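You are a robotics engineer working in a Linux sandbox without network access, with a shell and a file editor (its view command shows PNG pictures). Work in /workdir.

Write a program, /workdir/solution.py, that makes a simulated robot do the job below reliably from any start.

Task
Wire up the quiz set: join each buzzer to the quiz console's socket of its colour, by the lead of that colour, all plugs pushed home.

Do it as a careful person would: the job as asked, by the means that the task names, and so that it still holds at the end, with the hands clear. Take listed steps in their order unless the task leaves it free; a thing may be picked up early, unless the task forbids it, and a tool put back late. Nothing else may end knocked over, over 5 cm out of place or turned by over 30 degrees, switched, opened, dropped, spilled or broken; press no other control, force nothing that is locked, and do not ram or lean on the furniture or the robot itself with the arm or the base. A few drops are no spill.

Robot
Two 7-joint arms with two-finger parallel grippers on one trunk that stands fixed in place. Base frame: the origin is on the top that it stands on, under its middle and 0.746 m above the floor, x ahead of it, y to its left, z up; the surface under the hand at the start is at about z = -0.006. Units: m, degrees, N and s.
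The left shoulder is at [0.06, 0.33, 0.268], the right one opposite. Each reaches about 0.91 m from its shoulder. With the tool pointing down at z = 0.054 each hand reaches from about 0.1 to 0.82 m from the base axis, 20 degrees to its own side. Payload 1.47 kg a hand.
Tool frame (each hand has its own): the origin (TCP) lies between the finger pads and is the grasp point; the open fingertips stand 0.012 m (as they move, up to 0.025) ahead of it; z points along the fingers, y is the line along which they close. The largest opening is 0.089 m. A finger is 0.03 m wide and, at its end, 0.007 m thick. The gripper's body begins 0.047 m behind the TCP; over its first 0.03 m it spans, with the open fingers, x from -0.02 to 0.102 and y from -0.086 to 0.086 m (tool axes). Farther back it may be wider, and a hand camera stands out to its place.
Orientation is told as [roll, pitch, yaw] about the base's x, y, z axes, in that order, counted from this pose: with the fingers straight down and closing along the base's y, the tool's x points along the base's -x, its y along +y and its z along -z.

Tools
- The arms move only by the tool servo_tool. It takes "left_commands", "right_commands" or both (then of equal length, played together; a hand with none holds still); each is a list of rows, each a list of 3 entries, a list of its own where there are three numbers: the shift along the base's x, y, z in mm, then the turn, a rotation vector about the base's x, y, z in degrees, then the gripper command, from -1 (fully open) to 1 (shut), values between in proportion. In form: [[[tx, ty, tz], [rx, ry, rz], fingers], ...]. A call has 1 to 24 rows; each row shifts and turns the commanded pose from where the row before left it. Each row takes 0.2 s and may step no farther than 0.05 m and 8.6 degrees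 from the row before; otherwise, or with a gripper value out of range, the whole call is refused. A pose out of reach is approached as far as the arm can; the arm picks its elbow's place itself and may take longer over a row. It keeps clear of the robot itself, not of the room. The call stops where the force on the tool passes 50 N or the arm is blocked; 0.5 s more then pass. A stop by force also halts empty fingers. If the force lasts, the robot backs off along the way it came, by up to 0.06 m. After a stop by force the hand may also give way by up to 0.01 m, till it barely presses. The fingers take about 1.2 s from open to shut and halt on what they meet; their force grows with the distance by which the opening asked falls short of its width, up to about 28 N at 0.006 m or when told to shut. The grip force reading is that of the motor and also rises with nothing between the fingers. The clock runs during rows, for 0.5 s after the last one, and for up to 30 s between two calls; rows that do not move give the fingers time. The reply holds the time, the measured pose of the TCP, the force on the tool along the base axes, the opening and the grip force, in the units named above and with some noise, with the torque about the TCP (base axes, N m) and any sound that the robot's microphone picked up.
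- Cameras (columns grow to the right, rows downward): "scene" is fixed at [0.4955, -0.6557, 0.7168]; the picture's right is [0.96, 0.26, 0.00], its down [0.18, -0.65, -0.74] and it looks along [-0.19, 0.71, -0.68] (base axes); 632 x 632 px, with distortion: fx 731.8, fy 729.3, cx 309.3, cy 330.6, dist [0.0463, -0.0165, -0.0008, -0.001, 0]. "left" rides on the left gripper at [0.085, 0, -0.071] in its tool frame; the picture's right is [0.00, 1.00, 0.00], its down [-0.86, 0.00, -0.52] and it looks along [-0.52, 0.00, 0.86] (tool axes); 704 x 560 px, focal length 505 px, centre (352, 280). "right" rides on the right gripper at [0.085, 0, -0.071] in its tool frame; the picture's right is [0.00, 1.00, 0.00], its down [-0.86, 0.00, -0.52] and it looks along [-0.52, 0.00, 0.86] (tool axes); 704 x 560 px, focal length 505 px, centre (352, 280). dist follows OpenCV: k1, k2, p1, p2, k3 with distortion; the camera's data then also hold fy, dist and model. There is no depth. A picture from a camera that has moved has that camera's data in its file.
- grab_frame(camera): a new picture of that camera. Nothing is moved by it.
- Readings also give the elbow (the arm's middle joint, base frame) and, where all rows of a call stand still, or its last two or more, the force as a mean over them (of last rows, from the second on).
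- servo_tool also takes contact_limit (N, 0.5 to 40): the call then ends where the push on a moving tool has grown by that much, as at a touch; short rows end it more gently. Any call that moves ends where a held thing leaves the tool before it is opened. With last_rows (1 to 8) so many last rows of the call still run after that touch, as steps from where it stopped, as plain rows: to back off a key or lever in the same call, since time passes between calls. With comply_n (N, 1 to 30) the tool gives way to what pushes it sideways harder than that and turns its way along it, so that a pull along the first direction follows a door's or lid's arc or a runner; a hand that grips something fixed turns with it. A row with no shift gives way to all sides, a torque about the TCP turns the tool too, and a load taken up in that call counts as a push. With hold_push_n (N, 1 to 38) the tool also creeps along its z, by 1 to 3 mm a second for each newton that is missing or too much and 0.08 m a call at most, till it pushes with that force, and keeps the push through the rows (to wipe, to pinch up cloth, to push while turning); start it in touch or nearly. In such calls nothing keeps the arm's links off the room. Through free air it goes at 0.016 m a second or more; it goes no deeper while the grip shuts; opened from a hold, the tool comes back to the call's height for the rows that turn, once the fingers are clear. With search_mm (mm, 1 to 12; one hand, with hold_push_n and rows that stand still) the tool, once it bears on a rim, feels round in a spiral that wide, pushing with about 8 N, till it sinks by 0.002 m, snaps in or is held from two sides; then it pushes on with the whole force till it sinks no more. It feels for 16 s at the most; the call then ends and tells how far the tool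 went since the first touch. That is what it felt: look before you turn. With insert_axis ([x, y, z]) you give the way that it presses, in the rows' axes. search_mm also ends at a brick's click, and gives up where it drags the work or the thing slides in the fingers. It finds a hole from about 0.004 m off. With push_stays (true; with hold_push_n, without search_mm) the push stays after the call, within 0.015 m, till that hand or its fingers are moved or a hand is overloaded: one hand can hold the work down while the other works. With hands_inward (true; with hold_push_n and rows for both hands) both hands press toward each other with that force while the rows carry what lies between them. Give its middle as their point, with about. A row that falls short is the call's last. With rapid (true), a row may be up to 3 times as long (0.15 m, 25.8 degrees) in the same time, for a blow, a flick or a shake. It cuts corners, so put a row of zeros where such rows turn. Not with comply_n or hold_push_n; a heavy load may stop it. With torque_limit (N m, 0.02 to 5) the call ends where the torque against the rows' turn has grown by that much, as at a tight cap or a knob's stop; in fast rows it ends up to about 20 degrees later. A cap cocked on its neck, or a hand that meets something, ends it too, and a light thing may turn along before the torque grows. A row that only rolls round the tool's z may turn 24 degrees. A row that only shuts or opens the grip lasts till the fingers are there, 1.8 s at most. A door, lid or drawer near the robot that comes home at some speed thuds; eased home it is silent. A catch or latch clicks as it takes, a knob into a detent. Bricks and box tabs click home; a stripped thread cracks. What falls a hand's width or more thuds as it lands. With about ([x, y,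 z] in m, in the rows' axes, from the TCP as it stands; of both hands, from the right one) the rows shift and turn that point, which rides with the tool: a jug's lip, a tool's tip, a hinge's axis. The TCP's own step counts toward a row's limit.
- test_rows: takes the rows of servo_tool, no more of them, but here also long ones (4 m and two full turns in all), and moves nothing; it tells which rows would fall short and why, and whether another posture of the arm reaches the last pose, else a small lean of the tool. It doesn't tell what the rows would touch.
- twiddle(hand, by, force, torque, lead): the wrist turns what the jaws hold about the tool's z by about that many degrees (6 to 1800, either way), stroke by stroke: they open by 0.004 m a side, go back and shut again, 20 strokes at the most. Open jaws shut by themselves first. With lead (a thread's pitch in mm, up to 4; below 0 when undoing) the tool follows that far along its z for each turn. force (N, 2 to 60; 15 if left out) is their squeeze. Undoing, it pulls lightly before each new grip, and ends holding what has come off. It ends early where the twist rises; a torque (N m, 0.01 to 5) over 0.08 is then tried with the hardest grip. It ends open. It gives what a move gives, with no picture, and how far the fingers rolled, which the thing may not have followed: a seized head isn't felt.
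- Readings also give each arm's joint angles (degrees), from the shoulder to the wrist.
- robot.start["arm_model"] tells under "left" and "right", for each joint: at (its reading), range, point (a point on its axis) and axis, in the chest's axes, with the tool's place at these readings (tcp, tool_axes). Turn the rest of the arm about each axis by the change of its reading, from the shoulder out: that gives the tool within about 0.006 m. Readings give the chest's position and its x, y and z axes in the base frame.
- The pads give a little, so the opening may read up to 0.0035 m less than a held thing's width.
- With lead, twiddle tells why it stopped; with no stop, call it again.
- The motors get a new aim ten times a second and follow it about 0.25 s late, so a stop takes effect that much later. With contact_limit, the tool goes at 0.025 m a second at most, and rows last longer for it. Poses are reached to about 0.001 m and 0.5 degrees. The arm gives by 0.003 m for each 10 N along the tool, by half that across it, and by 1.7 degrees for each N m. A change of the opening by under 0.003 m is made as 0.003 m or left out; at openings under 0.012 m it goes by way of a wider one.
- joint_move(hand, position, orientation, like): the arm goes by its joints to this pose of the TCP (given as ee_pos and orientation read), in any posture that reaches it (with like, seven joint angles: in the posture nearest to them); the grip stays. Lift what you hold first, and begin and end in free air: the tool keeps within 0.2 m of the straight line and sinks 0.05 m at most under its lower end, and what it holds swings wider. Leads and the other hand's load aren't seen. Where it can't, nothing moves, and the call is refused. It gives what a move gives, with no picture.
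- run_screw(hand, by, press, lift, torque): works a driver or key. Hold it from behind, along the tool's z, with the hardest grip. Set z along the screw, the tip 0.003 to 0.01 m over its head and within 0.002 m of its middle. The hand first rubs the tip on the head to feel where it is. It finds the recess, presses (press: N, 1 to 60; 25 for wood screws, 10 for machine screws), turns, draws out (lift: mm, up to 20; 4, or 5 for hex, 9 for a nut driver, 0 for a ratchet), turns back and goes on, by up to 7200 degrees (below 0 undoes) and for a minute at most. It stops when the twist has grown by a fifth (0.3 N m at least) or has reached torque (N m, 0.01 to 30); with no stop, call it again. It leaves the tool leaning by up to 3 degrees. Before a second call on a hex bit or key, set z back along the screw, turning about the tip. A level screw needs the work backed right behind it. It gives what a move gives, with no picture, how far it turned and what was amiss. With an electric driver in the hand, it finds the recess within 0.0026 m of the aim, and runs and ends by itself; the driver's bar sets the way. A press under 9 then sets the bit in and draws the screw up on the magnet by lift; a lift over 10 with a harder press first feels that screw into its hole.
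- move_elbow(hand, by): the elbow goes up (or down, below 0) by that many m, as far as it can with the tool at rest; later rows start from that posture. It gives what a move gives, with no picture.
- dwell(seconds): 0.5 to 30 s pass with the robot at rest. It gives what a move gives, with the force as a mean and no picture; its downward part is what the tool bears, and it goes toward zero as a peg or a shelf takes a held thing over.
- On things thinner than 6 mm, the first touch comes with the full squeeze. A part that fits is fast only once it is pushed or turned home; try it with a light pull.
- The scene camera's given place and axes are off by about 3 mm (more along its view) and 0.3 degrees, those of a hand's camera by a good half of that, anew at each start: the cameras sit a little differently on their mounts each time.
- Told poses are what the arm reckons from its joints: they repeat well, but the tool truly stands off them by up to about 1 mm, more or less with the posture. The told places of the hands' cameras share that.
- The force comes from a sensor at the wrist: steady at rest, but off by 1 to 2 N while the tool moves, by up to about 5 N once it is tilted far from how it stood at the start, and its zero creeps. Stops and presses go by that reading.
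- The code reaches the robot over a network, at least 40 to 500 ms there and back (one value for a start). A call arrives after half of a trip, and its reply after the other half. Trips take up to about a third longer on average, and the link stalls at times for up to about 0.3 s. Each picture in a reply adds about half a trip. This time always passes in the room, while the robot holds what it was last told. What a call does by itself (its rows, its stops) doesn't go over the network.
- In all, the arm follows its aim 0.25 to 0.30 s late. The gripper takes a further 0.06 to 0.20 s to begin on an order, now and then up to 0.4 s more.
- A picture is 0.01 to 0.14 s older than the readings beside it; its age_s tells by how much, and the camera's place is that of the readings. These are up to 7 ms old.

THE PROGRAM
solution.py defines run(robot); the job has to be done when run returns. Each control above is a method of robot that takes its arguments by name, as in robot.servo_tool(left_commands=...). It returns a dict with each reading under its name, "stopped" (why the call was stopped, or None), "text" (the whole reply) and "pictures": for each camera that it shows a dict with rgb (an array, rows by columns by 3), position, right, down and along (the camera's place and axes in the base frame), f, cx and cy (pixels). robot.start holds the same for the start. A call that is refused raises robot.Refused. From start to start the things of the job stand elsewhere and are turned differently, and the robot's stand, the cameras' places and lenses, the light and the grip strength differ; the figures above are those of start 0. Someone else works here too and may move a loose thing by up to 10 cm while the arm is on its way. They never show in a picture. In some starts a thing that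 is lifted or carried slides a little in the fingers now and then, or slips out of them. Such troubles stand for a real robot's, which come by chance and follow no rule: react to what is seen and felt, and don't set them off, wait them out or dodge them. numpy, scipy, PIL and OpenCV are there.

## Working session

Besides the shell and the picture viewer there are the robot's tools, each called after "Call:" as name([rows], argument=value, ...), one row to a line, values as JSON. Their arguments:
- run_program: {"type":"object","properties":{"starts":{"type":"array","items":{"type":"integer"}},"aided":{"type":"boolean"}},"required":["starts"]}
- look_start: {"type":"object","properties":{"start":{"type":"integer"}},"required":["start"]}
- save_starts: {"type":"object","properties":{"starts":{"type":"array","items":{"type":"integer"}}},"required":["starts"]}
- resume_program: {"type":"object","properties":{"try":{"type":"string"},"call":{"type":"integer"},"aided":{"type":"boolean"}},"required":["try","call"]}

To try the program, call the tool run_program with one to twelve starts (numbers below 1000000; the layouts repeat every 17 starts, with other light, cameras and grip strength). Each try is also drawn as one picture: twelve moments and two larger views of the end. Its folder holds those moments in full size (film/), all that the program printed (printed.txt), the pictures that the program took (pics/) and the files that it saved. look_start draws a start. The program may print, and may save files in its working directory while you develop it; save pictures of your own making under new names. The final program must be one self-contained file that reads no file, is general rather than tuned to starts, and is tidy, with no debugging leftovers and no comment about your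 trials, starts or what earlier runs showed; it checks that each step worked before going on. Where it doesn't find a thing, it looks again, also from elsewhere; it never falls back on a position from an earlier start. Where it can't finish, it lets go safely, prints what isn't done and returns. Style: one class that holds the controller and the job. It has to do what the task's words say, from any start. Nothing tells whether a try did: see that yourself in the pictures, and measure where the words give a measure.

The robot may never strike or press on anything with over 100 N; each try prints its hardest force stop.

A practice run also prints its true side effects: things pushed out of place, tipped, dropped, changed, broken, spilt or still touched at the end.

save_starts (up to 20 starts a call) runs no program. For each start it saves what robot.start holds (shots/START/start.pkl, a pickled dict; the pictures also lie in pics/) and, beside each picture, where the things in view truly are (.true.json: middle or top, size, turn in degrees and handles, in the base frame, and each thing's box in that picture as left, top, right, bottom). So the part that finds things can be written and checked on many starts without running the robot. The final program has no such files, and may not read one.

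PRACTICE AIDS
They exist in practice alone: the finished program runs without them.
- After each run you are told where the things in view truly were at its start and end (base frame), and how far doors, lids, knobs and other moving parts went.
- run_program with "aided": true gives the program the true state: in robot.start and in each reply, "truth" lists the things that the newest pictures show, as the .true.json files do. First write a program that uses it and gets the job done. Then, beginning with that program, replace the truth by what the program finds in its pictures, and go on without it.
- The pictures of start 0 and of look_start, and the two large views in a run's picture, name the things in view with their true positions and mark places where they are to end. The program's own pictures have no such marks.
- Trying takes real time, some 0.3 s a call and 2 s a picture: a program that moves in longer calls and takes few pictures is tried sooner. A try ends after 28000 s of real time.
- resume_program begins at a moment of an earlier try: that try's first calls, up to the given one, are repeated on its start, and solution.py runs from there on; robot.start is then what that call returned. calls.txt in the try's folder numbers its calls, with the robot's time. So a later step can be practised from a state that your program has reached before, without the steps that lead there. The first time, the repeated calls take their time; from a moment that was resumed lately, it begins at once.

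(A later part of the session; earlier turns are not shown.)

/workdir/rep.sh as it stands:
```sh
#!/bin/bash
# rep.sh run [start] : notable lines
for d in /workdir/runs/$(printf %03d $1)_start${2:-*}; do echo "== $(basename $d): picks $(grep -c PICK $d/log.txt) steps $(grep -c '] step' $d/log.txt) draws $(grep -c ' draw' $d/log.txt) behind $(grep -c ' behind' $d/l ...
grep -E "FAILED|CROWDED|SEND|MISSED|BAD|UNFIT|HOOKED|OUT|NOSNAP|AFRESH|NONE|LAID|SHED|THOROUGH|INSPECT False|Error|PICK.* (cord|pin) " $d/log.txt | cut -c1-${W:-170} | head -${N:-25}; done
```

```bash
cd /workdir && cat src/b_plugs.py; cat src/z_dev.py
```

```text
def covered(view, blocks, margin=2):
    """The pixels that show any of these convex blocks."""
    mask = np.zeros(view.rgb.shape[:2], np.uint8)
    for corners in blocks:
        if ((corners - view.eye) @ view.matrix[2]).min() > 0.01:
            cv2.fillConvexPoly(mask, cv2.convexHull(np.int32(np.round(project(view, corners)))), 1)
    return cv2.dilate(mask, np.ones((2 * margin + 1,) * 2, np.uint8)) > 0


def table_colour(log_rgb, bare, span):
    """What the table would look like at each pixel with nothing on it; span is 1 cm in pixels."""
    size = log_rgb.shape[1::-1]
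    small = (size[0] // 4, size[1] // 4)
    weight = cv2.resize(np.float32(bare), small, interpolation=cv2.INTER_AREA)[..., None]
    total = cv2.resize(log_rgb * bare[..., None], small, interpolation=cv2.INTER_AREA)
    filled = np.median(log_rgb[::8, ::8].reshape(-1, 3), axis=0)
    for blur in (2 * span, span / 3, 0.3):
        filled = ((cv2.GaussianBlur(total, (0, 0), blur) + 0.02 * filled)
                  / (cv2.GaussianBlur(weight, (0, 0), blur)[..., None] + 0.02))
    ground = cv2.medianBlur(np.uint8(np.clip(70 * (filled - 2), 0, 255)), 2 * int(0.7 * span) + 1)
    return cv2.resize(np.float32(ground) / 70 + 2, size, interpolation=cv2.INTER_LINEAR)


def colour_maps(view, hidden, span):
    """For each pixel, how surely it shows each colour, or black, rather than the table."""
    log_rgb = np.log(cv2.GaussianBlur(view.rgb, (0, 0), 0.7) + 8)
    red, green, blue = np.moveaxis(log_rgb, 2, 0)
    maps = {"green": ramp(green - np.maximum(red, blue), 0.02, 0.18),
            "blue": ramp(blue - np.maximum(red, green), 0.02, 0.18)}
    for _ in range(2):
        taken = cv2.dilate(sum(maps.values()), np.ones((3, 3), np.uint8)) > 0.3
        redder, greener, bluer = np.moveaxis(log_rgb - table_colour(log_rgb, ~(hidden | taken), span), 2, 0)
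        maps["red"] = ramp(redder - greener, 0.12, 0.30) * ramp(redder, -0.6, -0.3)
        maps["yellow"] = (ramp(greener + 0.6 * (greener - bluer), 0.28, 0.55) * ramp(greener - bluer, -0.08, 0.08)
                          * ramp(greener, -0.3, -0.05) * ramp(red - green, 0.0, 0.1) * (1 - maps["red"]))
    maps["black"] = ramp(-redder, 0.3, 0.65) * (1 - np.maximum(maps["green"], maps["blue"]))
    return maps


def plug_marks(view, colour, fronts, yaws, scale):
    """How far the picture shows a level plug at each place: in all, and its barrel and boot alone."""
    def mean(name, along, across, above):
        x, y, z = block(along, across, (above,)).T * (scale / 1000)
        cos, sin = np.cos(yaws)[..., None], np.sin(yaws)[..., None]
        offsets = np.stack([x * cos - y * sin, x * sin + y * cos, z + 0 * cos], axis=-1)
        return sample(view.maps[name], project(view, fronts[..., None, :] + offsets)).mean(axis=-1)

    barrel = mean(colour, (-25.5, -21, -16, -11, -6, -2), (-4.8, 0, 4.8), 3.5)
    boot = mean("black", (-36.5, -34.5, -32.5, -30.5), (-1.2, 1.2), 2.5)
    total = (barrel + 0.6 * boot + 0.2 * mean(colour, (-44, -41), (-1, 1), 1)
             - 0.4 * mean(colour, (6, 9, 12), (-4.5, 4.5), 2) - 0.3 * mean(colour, (-22, -14, -6), (-10, 10), 0)
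             - 0.3 * mean("black", (-37, -33), (-7, 7), 0) - 0.3 * mean(colour, (-37, -35), (-5.5, 5.5), 0))
    return total, barrel, boot


def find_plugs(view, colour, table, scale):
    """The plugs of a colour that lie on the table, the surest first."""
    stride = max(1, round(0.22 * view.span))
    thick = cv2.blur(view.maps[colour] * ~view.hidden, (round(0.9 * view.span),) * 2)[::stride, ::stride]
    seeds = np.argwhere(thick > 0.62)[:, ::-1] * stride
    if not len(seeds):
        return []
    seeds = at_height(view, seeds[::len(seeds) // 1500 + 1], table + BARREL_RADIUS * scale)
    yaws = np.arange(36) * 10 * DEG
    fronts = seeds[:, None] + np.array([heading(yaw) for yaw in yaws]) * BARREL_LENGTH * scale / 2
    totals = plug_marks(view, colour, fronts, yaws, scale)[0]
    plugs = []
    while totals.max() > 0.75 and len(plugs) < 4:
        seed, way = np.unravel_index(totals.argmax(), totals.shape)
        shifts = block(np.linspace(-0.003, 0.003, 7), np.linspace(-0.002, 0.002, 7), (0,))
        near_yaws = yaws[way] + np.linspace(-10, 10, 9) * DEG
        near = (placed(shifts, seeds[seed], yaws[way])[:, None]
                + np.array([heading(yaw) for yaw in near_yaws]) * BARREL_LENGTH * scale / 2)
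        total, barrel, boot = plug_marks(view, colour, near, near_yaws, scale)
        weights = np.exp(40 * (total - total.max()))
        weights /= weights.sum()
        plug = Record(colour=colour, front=np.einsum("ij,ijk->k", weights, near), yaw=(weights * near_yaws).sum(),
                      sureness=total.max(), view=view)
        axis = placed([(0, 0, 0), (-BARREL_LENGTH * scale, 0, 0)], plug.front, plug.yaw)
        totals[distance_to_line(seeds, axis) < 0.009] = 0
        totals[seed] = 0
        if total.max() > 1.0 and (weights * barrel).sum() > 0.55 and (weights * boot).sum() > 0.2:
            plugs.append(plug)
    return plugs


def plug_outline():
    """Points on a plug's edges, a pair for each: along the axis, radius, angle from the side that faces the eye.

    The pairs all run the same way round what has the plug's colour.
    """
    back, edges = -BARREL_LENGTH, []

    def add(name, sense, along, radius, degrees):
        line = np.stack(np.broadcast_arrays(along, radius, np.multiply(degrees, DEG)), axis=1)
        edges.extend((name, point, point + 0.01 * sense * step) for point, step in zip(line, np.gradient(line, axis=0)))

    for side in (-1, 1):
        add("flank", side, np.linspace(back + 0.002, -0.002, 12), BARREL_RADIUS, side * 87)
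        add("pin", side, np.linspace(0.008, PIN_LENGTH - 0.002, 7), PIN_RADIUS, side * 88)
        add("boot", side, np.linspace(back - 0.001, back - 0.009, 8), np.linspace(*BOOT_RADII, 8), side * 89)
        add("back", -side, back + 0.0003, BARREL_RADIUS - 0.0001, side * np.linspace(88, 135, 9))
    add("front", -1, -0.0002, BARREL_RADIUS - 0.0001, np.linspace(-65, 65, 18))
    add("collar", 1, back, BOOT_RADII[0], np.linspace(-75, 75, 12))
    add("collar", -1, back - BOOT_LENGTH, CORD_RADIUS, np.linspace(-50, 50, 6))
    add("tip", -1, PIN_LENGTH, 0.7 * PIN_RADIUS, np.linspace(-45, 45, 8))
    return np.array([edge[0] for edge in edges]), np.array([edge[1:] for edge in edges])


OUTLINE_PARTS, OUTLINE = plug_outline()


def outline_pixels(view, fronts, axes, scale, outline):
    """Where a plug's edges show in the picture, for each of several poses."""
    to_eye = view.eye - fronts
    facing = unit(to_eye - (to_eye * axes).sum(axis=-1, keepdims=True) * axes)
    along, radius, angle = np.moveaxis(outline, -1, 0)
    local = scale * np.stack([along, radius * np.cos(angle), radius * np.sin(angle)], axis=-1)
    frames = np.stack([axes, facing, np.cross(axes, facing)], axis=1)
    return project(view, fronts[:, None, None] + local @ frames[:, None])


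def edge_strength(view, blur=1.2):
    """A function that tells how well curves, given as pairs of close pixels, lie on the picture's edges."""
    image = cv2.GaussianBlur(np.sqrt(view.rgb), (0, 0), blur)
    slopes = [cv2.Sobel(image, cv2.CV_32F, *order, ksize=1) * blur for order in ((1, 0), (0, 1))]

    def strength_along(pixels):
        run = unit(pixels[:, :, 1] - pixels[:, :, 0])
        across = sample(slopes[0], pixels[:, :, 0]) * run[..., 1:] - sample(slopes[1], pixels[:, :, 0]) * run[..., :1]
        return np.sqrt(np.linalg.norm(across, axis=-1)).mean(axis=-1)
    return strength_along


def edge_match(view, scale, blur=1.2, without=()):
    """A function that tells how well plugs in given poses lie on the picture's edges."""
    outline, along = OUTLINE[~np.isin(OUTLINE_PARTS, without)], edge_strength(view, blur)
    return lambda fronts, axes: along(outline_pixels(view, fronts, axes, scale, outline))


def climb(score, start, steps, rounds=5):
    """The best of ever finer grids round a start; score takes rows of parameters."""
    best = np.array(start, float)
    grid = np.array(list(product((0, -1, 1, -2, 2), repeat=len(best)))) * steps
    for level in range(rounds):
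        trials = best + grid * 0.6 ** level
        scores = score(trials)
        best = trials[scores.argmax()]
    return best, scores.max()


def sharpen_plug(plug, scale):
    """Sets a lying plug's place and heading onto its edges in the picture."""
    match = edge_match(plug.view, scale, without=("back", "tip"))

    def score(rows):
        axes = np.stack([np.cos(rows[:, 2]), np.sin(rows[:, 2]), 0 * rows[:, 2]], axis=1)
        return match(np.insert(rows[:, :2], 2, plug.front[2], axis=1) + 0.014 * axes, axes)

    middle = plug.front - 0.014 * heading(plug.yaw)
    (x, y, plug.yaw), _ = climb(score, [*middle[:2], plug.yaw], [0.0005, 0.0005, 1.5 * DEG])
    plug.front = np.array([x, y, plug.front[2]]) + 0.014 * heading(plug.yaw)


def trace_cord(plug, scale):
    """Points 5 mm apart along the cord, from the plug's boot on, as far as it is plain to see."""
    view = plug.view
    level = cv2.GaussianBlur(view.maps[plug.colour] * ~view.hidden, (0, 0), 0.12 * view.span)
    points = [plug.front - (BARREL_LENGTH + BOOT_LENGTH) * scale * heading(plug.yaw)]
    yaw, floor = plug.yaw + np.pi, plug.front[2] - (BARREL_RADIUS - CORD_RADIUS) * scale
    kinks, bends = block(np.linspace(-20, 20, 11) * DEG, np.linspace(-12, 12, 7) * DEG, (0,)).T[:2]
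    for _ in range(40):
        yaws = yaw + kinks[:, None] + bends[:, None] * np.arange(4)
        arcs = points[-1] + 0.005 * np.cumsum(np.stack([np.cos(yaws), np.sin(yaws), 0 * yaws], axis=-1), axis=1)
        arcs[..., 2] = max(floor, points[-1][2] - 0.0007)
        scores = sample(level, project(view, arcs)) @ [0.35, 0.25, 0.2, 0.2] - 0.1 * (abs(kinks) + abs(bends))
        if scores.max() < 0.3:
            break
        points.append(arcs[scores.argmax(), 0])
        yaw = yaws[scores.argmax(), 0]
    return np.array(points)


def clutter(plug, others, scale, middle, yaw, opening, height):
    """How many mm² of other things, if they are at this height, lie where the fingers come down and close."""
    across = opening / 2 + FINGER_PROFILE[0][0][1] + 0.002
    footprint = placed(block(np.arange(-0.017, 0.0171, 0.001), np.arange(-across, across, 0.001), (0,)),
                       [*middle[:2], plug.view.table + height], yaw)
    pixels = project(plug.view, footprint)
    points = at_height(plug.view, pixels, plug.front[2] - 0.003)
    own = distance_to_line(points, plug_line(plug, scale, 0.002, 0.002 - BARREL_LENGTH)) < BARREL_RADIUS * scale + 0.002
    own |= distance_to_line(points, np.vstack([plug_line(plug, scale, PIN_LENGTH), plug.cord])) < 0.0048
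    taken = (sample(plug.view.things, pixels) > 0.5) & ~own
    for other in others:
        if other is not plug and apart(other.front, middle) < 0.08:
            taken |= distance_to_line(footprint, plug_line(other, scale, PIN_LENGTH, -0.037)) < PIN_RADIUS * scale
    return int(taken.sum())


def plug_line(plug, scale, *along):
    return plug.front + scale * np.outer(along, heading(plug.yaw))


def seat_gap(view, socket, place, scale):
    """How far the plug in a socket stands off the socket's disc; None if no plug is in it."""
    shifts = block(np.arange(-0.026, 0.0041, 0.001), np.arange(-0.002, 0.0021, 0.001), (0,))
    fronts = placed(shifts, place, socket.yaw)
    _, barrel, boot = plug_marks(view, socket.colour, fronts, np.full(len(fronts), socket.yaw), scale)
    match, along = edge_match(view, scale, without=("pin", "tip")), edge_strength(view)
    axes = np.tile(heading(socket.yaw), (len(fronts), 1))
    best = (barrel + 0.6 * boot + 0.3 * match(fronts, axes)).argmax()
    if barrel[best] < 0.55 or boot[best] < 0.2:
        return None
    angles = np.linspace(-110, 110, 45)[:, None] * DEG + [0, 0.01]
    rim = placed(socket.radius * np.stack([0 * angles, np.sin(angles), np.cos(angles)], axis=-1), 0, socket.yaw)

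    def places(rows):
        return placed(np.insert(rows, 2, 0, axis=1), place, socket.yaw)

    plug, _ = climb(lambda rows: match(places(rows), axes[:len(rows)]), shifts[best, :2], [0.0005, 0.0005])
    disc, _ = climb(lambda rows: along(project(view, places(rows)[:, None, None] + rim)), [0, plug[1]], [0.0007, 0.0004])
    return disc[0] - plug[0]


def purity(view, colour):
    return cv2.GaussianBlur(strength(view.rgb, colour) / (view.rgb.sum(axis=2) + 30), (0, 0), 0.7)


def held_axes(dips):
    """The direction of a held plug in the tool frame."""
    return np.stack([-np.cos(dips), 0 * dips, np.sin(dips)], axis=-1)


def fit_held(view, colour, pose, front, dip, scale):
    """How a plug that is expected so sits in the fingers: its barrel's front, its dip, and how sure that is."""
    axes, level = tool_axes(pose), purity(view, colour)
    barrel = pose[:3] + (front + block(np.linspace(0, 0.03, 13), (-0.003, 0, 0.003), (-0.005,))) @ axes.T
    level = np.clip(level / max(0.05, np.percentile(sample(level, project(view, barrel)), 75)), -0.5, 1)

    def scorer(blur):
        soft = cv2.GaussianBlur(level, (0, 0), blur)
        slopes = [cv2.Sobel(soft, cv2.CV_32F, *order, ksize=1) * blur for order in ((1, 0), (0, 1))]
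        match = edge_match(view, scale, blur, without=("flank",))

        def score(rows, parts=("back", "front", "collar"), others=1.0):
            fronts, ways = pose[:3] + rows[:, :3] @ axes.T, held_axes(rows[:, 3]) @ axes.T
            pixels = outline_pixels(view, fronts, ways, scale, OUTLINE[np.isin(OUTLINE_PARTS, parts)])
            run = unit(pixels[:, :, 1] - pixels[:, :, 0])
            inward = sample(slopes[0], pixels[:, :, 0]) * run[..., 1] - sample(slopes[1], pixels[:, :, 0]) * run[..., 0]
            return (np.tanh(3 * inward).mean(axis=1)
                    + others * (0.6 * match(fronts, ways) - 0.08 * np.log1p(((rows[:, 2] - front[2]) / 0.0015) ** 2)))
        return score

    rows = np.array(list(product(np.arange(-10, 10.1, 1) / 1000, (-0.001, 0.001), np.arange(-6, 6.1, 1.5) / 1000,
                                 np.arange(-18, 22, 3) * DEG))) + [*front, dip]
    score = scorer(1.2)
    fit, _ = max((climb(score, row, [0.0007, 0.0007, 0.0007, 1.5 * DEG]) for row in rows[np.argsort(-scorer(3.0)(rows))[:4]]),
                 key=lambda each: each[1])
    return fit[:3], fit[3], min(score(fit[None], parts, 0.0)[0] for parts in (["front"], ["collar"]))


def cord_on_pin(view, pose, front, dip, scale):
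    """Whether a cord hangs over the pin of a held plug."""
    along = np.arange(0.0075, PIN_LENGTH * scale - 0.006, 0.001)
    line = front + np.outer(along, held_axes(dip)) - 0.004 * UP
    points = line[:, None] + np.outer(np.linspace(-0.004, 0.004, 9), [0, 1, 0])
    pixels = project(view, pose[:3] + points @ tool_axes(pose).T)
    return any(np.percentile(sample(purity(view, colour), pixels), 20, axis=1).max() > least
               for colour, least in (("red", 0.15), ("yellow", 0.22), ("green", 0.08), ("blue", 0.1)))


# ======================= development only =======================
import pickle, time, traceback, os, base64, zlib
np.set_printoptions(precision=1, suppress=True, linewidth=200)
RESUME = None


def _mm(x):
    return np.round(np.asarray(x, float) * 1000, 1)


def _pose(p):
    return "(%d,%d,%d|%d,%d,%d)" % (*np.round(p[:3] * 1000), *np.round(p[3:] / DEG))


class Counter:
    def __init__(self, robot):
        self._robot, self.calls = robot, 0

    def __getattr__(self, name):
        value = getattr(self._robot, name)
        if name in ("servo_tool", "grab_frame", "move_elbow", "joint_move", "dwell", "test_rows"):
            self.calls += 1
        return value


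class Dev(QuizWiring):
    n = 0
    truth = None
    peak = 0

    def log(self, *a):
        with open("log.txt", "a") as f:
            print(f"[{self.state['time_s']:.0f}s c{self.robot.calls}]", *a, file=f)

    def picture(self, camera):
        reply = self.robot.grab_frame(camera=camera)
        self.truth = reply.get("truth")
        view = make_view(reply["pictures"][camera])
        view.hand = camera
        self.n += 1
        self.last_picture = reply["pictures"][camera]
        return view

    def dump(self, kind, **more):
        pic = {k: v for k, v in self.last_picture.items() if k != "rgb"}
        pic["jpg"] = cv2.imencode(".png", self.last_picture["rgb"])[1]
        state = {k: v for k, v in self.state.items() if k not in ("pictures", "text")}
        pickle.dump(dict(picture=pic, truth=self.truth, state=state, table=self.table, seen_table=dict(self.seen_table),
                         scale=self.scale, **more), open(f"{kind}_{self.n:03d}.pkl", "wb"))

    def keep(self):
        names = "shoulder wrist_sense opening table table_touched seen_table seen_middle scale row domes sockets console n".split()
        pickle.dump({k: getattr(self, k) for k in names}, open(f"job_{self.robot.calls:04d}.bin", "wb"))

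    def true_plug(self, colour, front):
        best = None
        for t in self.truth or ():
            if t["name"] == colour + " plug":
                yaw, pitch = (t["yaw"] + 90) * DEG, (t["tilt"] - 90) * DEG
                axis = heading(yaw) * np.cos(pitch) + UP * np.sin(pitch)
                f = np.array(t["centre"]) + 0.005 * axis
                if best is None or np.linalg.norm(f - front) < np.linalg.norm(best[0] - front):
                    best = f, yaw, t
        return best

    def send(self, hand, steps, **options):
        ok = super().send(hand, steps, **options)
        s = self.state
        f = self.force(hand)
        self.peak = max(self.peak, np.linalg.norm(f))
        if "hold_push_n" in options:
            self.searched = (s["stopped"] or "-").split(": ", 1)[-1][:7]
        elif (s["stopped"] and "contact_limit" not in options) or s.get("heard") not in (None, "snap"):
            self.log("  SEND", hand, options, str(s["stopped"]).split(": ", 1)[-1][:70], "heard", s.get("heard"), "F", f, "w", s[hand + "_grip_width"])
        return ok

    def move(self, hand, *goals, **options):
        ok = super().move(hand, *goals, **options)
        if not ok and "contact_limit" not in options:
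            self.log("  MISSED", hand, _pose(goals[-1]), "at", _pose(self.pose(hand)), np.round(self.state[hand + "_joint angles"]).astype(int),
                     [l.split("(", 1)[-1][:80] for l in self.state["text"].splitlines() if "short" in l][:1])
        return ok

    def find_row(self):
        if not RESUME:
            super().find_row()

    def find_sockets(self):
        if RESUME:
            return
        super().find_sockets()
        self.log("sockets: n %d scale %.3f table %s" % (len(self.sockets), self.scale, {h: float(_mm(z)) for h, z in self.seen_table.items()}), "row yaw %.1f" % (self.row.yaw / DEG))
        for k, s in self.sockets.items():
            self.log("    sock", k, {h[0]: _mm(p).tolist() for h, p in s.seen.items()}, "yaw %.1f r %.2f" % (s.yaw / DEG, s.radius * 1000))

    def note_plugs(self, view):
        found = super().note_plugs(view)
        out = []
        for p in found:
            t = self.true_plug(p.colour, p.front)
            e = t and _mm((p.front - t[0]) @ turn(UP * t[1]))[:2]
            out.append(f"{p.colour[0]}({p.front[0]:.3f},{p.front[1]:.3f};{wrap(p.yaw) / DEG:.0f}|{p.sureness:.1f})"
                       + (f"BAD{e}{wrap(p.yaw - t[1]) / DEG:.0f}" if t and (abs(e).max() > 5 or abs(wrap(p.yaw - t[1])) > 8 * DEG) else ""))
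        self.log(f" look#{self.n}", view.hand[0], *out)
        self.dump("table", hand=view.hand, solids=self.solids(), pose=self.pose(view.hand),
                  found=[(p.colour, p.front, p.yaw, p.cord) for p in found])
        return found

    def step(self, g):
        self.keep()
        self.log("step", g.hand[0], g.plug.colour, g.part, _pose(g.pose), g.socket and g.socket.box, "%.2f" % g.cost)
        super().step(g)

    def pick(self, g):
        table, plan = self.table, g.pose
        ok = super().pick(g)
        self.log(f"PICK#{self.n}", "ok" if ok else "FAILED", g.hand[0], g.plug.colour, g.part, _pose(plan), g.socket and (g.socket.box, round(g.roll / DEG)),
                 "o%.0f c%.1f" % (g.opening * 1000, g.cost), "CROWDED" * bool(g.crowded), "dz", _mm(self.pose(g.hand)[2] - plan[2]), "w", _mm(self.state[g.hand + "_grip_width"]))
        return ok

    def draw_out(self, g):
        super().draw_out(g)
        self.log("  draw", _mm(apart(self.pose(g.hand), g.pose)))

    def shed(self, g):
        ok = super().shed(g)
        self.log("  SHED", ok)
        return ok

    def check_grip(self, g):
        prior = g.front.copy(), g.axis.copy()
        f0 = self.force(g.hand)
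        ok = super().check_grip(g)
        pose = self.pose(g.hand)
        axes = tool_axes(pose)
        t = self.true_plug(g.plug.colour, pose[:3] + axes @ g.front)
        self.log(f"  grip#{self.n}", "ok" if ok[0] else "UNFIT", "HOOKED" * ok[1], "prior", _mm(prior[0]), "fit", _mm(g.front), "%.1f" % (np.arcsin(g.axis[2]) / DEG),
                 *(("true", _mm((t[0] - pose[:3]) @ axes), 90 - t[2]["tilt"]) if t else ()), "F%.0f" % np.linalg.norm(f0))
        self.dump("grip", hand=g.hand, pose=pose, prior=prior, as_seen=True, colour=g.plug.colour, width=g.width, socket=(g.socket.seen.get(g.hand), g.socket.yaw))
        return ok

    def push_in(self, g):
        self.peak = 0
        out = super().push_in(g)
        mouth = self.aimed(g, g.socket, 0.0, g.roll)
        self.log("  push", "in" if out else "OUT", self.searched, _mm((self.pose(g.hand) - mouth)[:3] @ turn(UP * g.socket.yaw)), "snap" if self.snapped else "nosnap", "peak %.0f" % self.peak)
        return out

    def push_from_behind(self, socket, gap):
        self.peak = 0
        super().push_from_behind(socket, gap)
        self.log("  behind", socket.colour, socket.box, _mm(gap), "snap" if self.snapped else "NOSNAP", "peak %.0f" % self.peak)

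    def plug_in_afresh(self, socket, gap, view):
        self.log("  AFRESH", socket.colour, socket.box, _mm(gap))
        super().plug_in_afresh(socket, gap, view)

    def inspect(self, slant):
        self.keep()
        ok = super().inspect(slant)
        self.log("INSPECT", ok)
        return ok

    def make_sure(self, socket, view):
        place = self.seen_place(socket, view.hand)
        gap = seat_gap(view, socket, place, self.scale)
        t = self.true_plug(socket.colour, place)
        self.log(f"  seat#{self.n}", socket.colour, socket.box, "NONE" if gap is None else _mm(gap), *(("true", _mm((place - t[0]) @ heading(socket.yaw))) if t else ()))
        self.dump("seat", hand=view.hand, solids=self.solids(), pose=self.pose(view.hand), sockets={k: vars(s) for k, s in self.sockets.items()})
        return super().make_sure(socket, view)

    def survey(self, thorough):
        self.log("survey", "THOROUGH" * thorough)
        super().survey(thorough)

    def lay_down(self, g):
        super().lay_down(g)
        self.log("  LAID", _pose(self.pose(g.hand)))


def run(robot):
    if RESUME:
        job = Dev.__new__(Dev)
        vars(job).update(pickle.loads(zlib.decompress(base64.b64decode(RESUME))), robot=Counter(robot), state=robot.start, plugs=[], setbacks=[], snapped=False)
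        if "left_ee_pos" not in robot.start:
            job.state = robot.dwell(seconds=0.5)
    else:
        job = Dev(Counter(robot))
    t0 = time.time()
    try:
        job.run()
    except Exception:
        job.log(traceback.format_exc())
        print("CRASH", traceback.format_exc()[-600:])
    job.log("END real %.0f" % (time.time() - t0))
```

Call:
run_program(starts=[2,5,1,6,0,7], aided=true)

```text
start 2: the program ran to its end; ended at 638 s after 367 calls; force stops 0; side effects: none; picture: runs/012_start2/film.png
truly, at the start (base frame, m): yellow lead middle [0.238, 0.098, -0.004]; yellow plug middle [0.32, 0.118, 0.0], turned -28.0 degrees; yellow plug middle [0.364, 0.216, 0.0], turned -45.0 degrees; red lead middle [0.264, -0.022, -0.001]; red plug middle [0.341, 0.014, 0.0], turned -49.0 degrees; red plug middle [0.401, 0.081, 0.0], turned -45.0 degrees; blue lead middle [0.269, -0.1, -0.004]; blue plug middle [0.395, -0.048, 0.0], turned -74.0 degrees; blue plug middle [0.403, -0.127, 0.0], turned -84.0 degrees; green lead middle [0.26, -0.266, -0.004]; green plug middle [0.386, -0.277, 0.0], turned -124.0 degrees; green plug middle [0.377, -0.357, 0.0], turned -105.0 degrees
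truly, at the end (base frame, m): yellow lead middle [0.315, 0.106, 0.002]; yellow plug middle [0.449, 0.033, 0.023], turned -85.0 degrees; yellow plug middle [0.44, 0.155, 0.023], turned -85.0 degrees; red lead middle [0.338, 0.1, 0.008]; red plug middle [0.453, -0.019, 0.023], turned -85.0 degrees; red plug middle [0.429, 0.29, 0.023], turned -85.0 degrees; blue lead middle [0.367, -0.196, 0.01]; blue plug middle [0.458, -0.07, 0.023], turned -86.0 degrees; blue plug middle [0.483, -0.378, 0.023], turned -86.0 degrees; green lead middle [0.333, -0.196, 0.006]; green plug middle [0.461, -0.121, 0.023], turned -85.0 degrees; green plug middle [0.472, -0.243, 0.023], turned -85.0 degrees
All eight plugs are home.

start 5: the program ran to its end; ended at 555 s after 335 calls; force stops 0; side effects: none; picture: runs/012_start5/film.png
truly, at the start (base frame, m): yellow lead middle [0.27, 0.429, 0.002]; yellow plug middle [0.389, 0.309, 0.007], turned -128.0 degrees; yellow plug middle [0.344, 0.406, 0.007], turned -145.0 degrees; red lead middle [0.239, 0.158, 0.004]; red plug middle [0.363, 0.154, 0.007], turned -70.0 degrees; red plug middle [0.362, 0.189, 0.007], turned -88.0 degrees; blue lead middle [0.241, 0.02, 0.002]; blue plug middle [0.377, 0.056, 0.007], turned -87.0 degrees; blue plug middle [0.364, -0.065, 0.007], turned -96.0 degrees; green lead middle [0.219, -0.164, 0.002]; green plug middle [0.305, -0.131, 0.007], turned -94.0 degrees; green plug middle [0.374, -0.14, 0.007], turned -64.0 degrees
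truly, at the end (base frame, m): yellow lead middle [0.333, 0.23, 0.011]; yellow plug middle [0.466, 0.275, 0.029], turned -96.0 degrees; red lead middle [0.347, 0.263, 0.011]; red plug middle [0.448, 0.1, 0.029], turned -96.0 degrees; red plug middle [0.48, 0.409, 0.029], turned -95.0 degrees; blue lead middle [0.31, -0.086, 0.012]; blue plug middle [0.443, 0.051, 0.029], turned -96.0 degrees; blue plug middle [0.409, -0.257, 0.029], turned -96.0 degrees; green lead middle [0.33, -0.087, 0.017]; green plug middle [0.424, -0.123, 0.029], turned -96.0 degrees; green plug middle [0.437, 0.003, 0.029], turned -96.0 degrees
All eight plugs are home.

start 1: the program ran to its end; ended at 791 s after 512 calls; force stops 1, the hardest at 72 N; side effects: none; picture: runs/012_start1/film.png
truly, at the start (base frame, m): yellow lead middle [0.727, 0.207, -0.004]; yellow plug middle [0.667, 0.12, 0.001], turned -174.0 degrees; yellow plug middle [0.758, 0.04, 0.001], turned -172.0 degrees; red lead middle [0.429, 0.122, -0.003]; red plug middle [0.445, -0.011, 0.001], turned -158.0 degrees; red plug middle [0.51, 0.018, 0.001], turned -156.0 degrees; blue lead middle [0.295, 0.11, -0.003]; blue plug middle [0.382, 0.018, 0.001], turned -155.0 degrees; blue plug middle [0.328, -0.019, 0.001], turned -150.0 degrees; green lead middle [0.187, 0.157, -0.002]; green plug middle [0.18, 0.043, 0.001], turned 141.0 degrees; green plug middle [0.136, 0.031, 0.001], turned 178.0 degrees
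truly, at the end (base frame, m): yellow lead middle [0.581, 0.049, 0.005]; yellow plug middle [0.516, -0.087, 0.022], turned -175.0 degrees; yellow plug middle [0.645, -0.075, 0.022], turned -175.0 degrees; red lead middle [0.438, 0.061, 0.001]; red plug middle [0.453, -0.022, 0.001], turned -151.0 degrees; red plug middle [0.469, -0.089, 0.022], turned -175.0 degrees; blue lead middle [0.348, 0.034, 0.0]; blue plug middle [0.422, -0.095, 0.022], turned -175.0 degrees; blue plug middle [0.349, -0.067, 0.001], turned -147.0 degrees; green lead middle [0.295, 0.027, 0.007]; green plug middle [0.375, -0.099, 0.022], turned -175.0 degrees; green plug middle [0.246, -0.108, 0.022], turned -175.0 degrees
Not plugged in: red buzzer, red console, yellow buzzer, yellow console, green buzzer, green console, blue buzzer, blue console

start 6: the program ran to its end; ended at 674 s after 442 calls; force stops 0; side effects: quiz yellow lead a is still touched; picture: runs/012_start6/film.png
truly, at the start (base frame, m): yellow lead middle [0.777, -0.037, -0.003]; yellow plug middle [0.806, -0.194, 0.002], turned -140.0 degrees; yellow plug middle [0.858, -0.11, 0.002], turned -160.0 degrees; red lead middle [0.636, 0.01, -0.002]; red plug middle [0.591, -0.115, 0.002], turned 175.0 degrees; red plug middle [0.661, -0.122, 0.002], turned 176.0 degrees; blue lead middle [0.496, 0.025, -0.001]; blue plug middle [0.517, -0.062, 0.002], turned 153.0 degrees; blue plug middle [0.462, -0.13, 0.002], turned 174.0 degrees; green lead middle [0.206, 0.124, -0.003]; green plug middle [0.235, -0.027, 0.002], turned -175.0 degrees; green plug middle [0.134, 0.015, 0.002], turned 161.0 degrees
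truly, at the end (base frame, m): yellow lead middle [0.696, -0.032, 0.002]; yellow plug middle [0.58, -0.195, 0.024], turned 175.0 degrees; yellow plug middle [0.858, -0.114, 0.002], turned -134.0 degrees; red lead middle [0.647, -0.118, 0.018]; red plug middle [0.532, -0.195, 0.023], turned 175.0 degrees; red plug middle [0.842, -0.222, 0.023], turned 176.0 degrees; blue lead middle [0.387, -0.078, 0.017]; blue plug middle [0.175, -0.162, 0.023], turned 174.0 degrees; blue plug middle [0.475, 0.005, 0.007], turned 175.0 degrees; green lead middle [0.375, -0.051, 0.006]; green plug middle [0.436, -0.187, 0.023], turned 175.0 degrees; green plug middle [0.309, -0.175, 0.023], turned 175.0 degrees
Stopped early: row 1 steps farther than a row can; nothing moved
Not plugged in: red buzzer, red console, yellow buzzer, yellow console, green buzzer, green console, blue buzzer, blue console

start 0: the program ran to its end; ended at 550 s after 324 calls; force stops 0; side effects: none; picture: runs/012_start0/film.png
truly, at the start (base frame, m): yellow lead middle [0.247, 0.342, -0.004]; yellow plug middle [0.393, 0.335, 0.001], turned -73.0 degrees; yellow plug middle [0.351, 0.408, 0.001], turned -93.0 degrees; red lead middle [0.338, 0.21, -0.004]; red plug middle [0.461, 0.197, 0.001], turned -89.0 degrees; red plug middle [0.484, 0.216, 0.001], turned -92.0 degrees; blue lead middle [0.215, 0.04, -0.001]; blue plug middle [0.35, 0.103, 0.001], turned -76.0 degrees; blue plug middle [0.319, 0.047, 0.001], turned -68.0 degrees; green lead middle [0.25, -0.051, -0.003]; green plug middle [0.405, -0.118, 0.001], turned -111.0 degrees; green plug middle [0.31, -0.119, 0.001], turned -120.0 degrees
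truly, at the end (base frame, m): yellow lead middle [0.363, 0.235, 0.003]; yellow plug middle [0.497, 0.299, 0.022], turned -93.0 degrees; red lead middle [0.376, 0.284, 0.006]; red plug middle [0.503, 0.434, 0.022], turned -93.0 degrees; blue lead middle [0.365, -0.068, 0.005]; blue plug middle [0.472, -0.235, 0.022], turned -93.0 degrees; green lead middle [0.357, -0.058, 0.003]; green plug middle [0.478, -0.101, 0.022], turned -92.0 degrees
All eight plugs are home.

start 7: the program ran to its end; ended at 493 s after 266 calls; force stops 0; side effects: none; picture: runs/012_start7/film.png
truly, at the start (base frame, m): yellow lead middle [0.268, 0.39, -0.004]; yellow plug middle [0.413, 0.344, 0.001], turned -82.0 degrees; yellow plug middle [0.38, 0.443, 0.001], turned -92.0 degrees; red lead middle [0.211, 0.219, -0.004]; red plug middle [0.284, 0.117, 0.001], turned -119.0 degrees; red plug middle [0.341, 0.186, 0.001], turned -126.0 degrees; blue lead middle [0.239, -0.033, -0.001]; blue plug middle [0.35, 0.039, 0.001], turned -71.0 degrees; blue plug middle [0.373, -0.027, 0.001], turned -75.0 degrees; green lead middle [0.27, -0.164, -0.002]; green plug middle [0.369, -0.084, 0.002], turned -78.0 degrees; green plug middle [0.419, -0.22, 0.001], turned -105.0 degrees
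truly, at the end (base frame, m): yellow lead middle [0.362, 0.245, 0.004]; yellow plug middle [0.486, 0.156, 0.022], turned -93.0 degrees; yellow plug middle [0.492, 0.285, 0.022], turned -93.0 degrees; red lead middle [0.373, 0.269, 0.008]; red plug middle [0.484, 0.109, 0.022], turned -93.0 degrees; red plug middle [0.498, 0.419, 0.022], turned -92.0 degrees; blue lead middle [0.358, -0.085, 0.007]; blue plug middle [0.482, 0.061, 0.022], turned -93.0 degrees; blue plug middle [0.466, -0.249, 0.022], turned -93.0 degrees; green lead middle [0.356, -0.06, 0.004]; green plug middle [0.48, 0.014, 0.022], turned -93.0 degrees; green plug middle [0.473, -0.115, 0.022], turned -93.0 degrees
All eight plugs are home.
```

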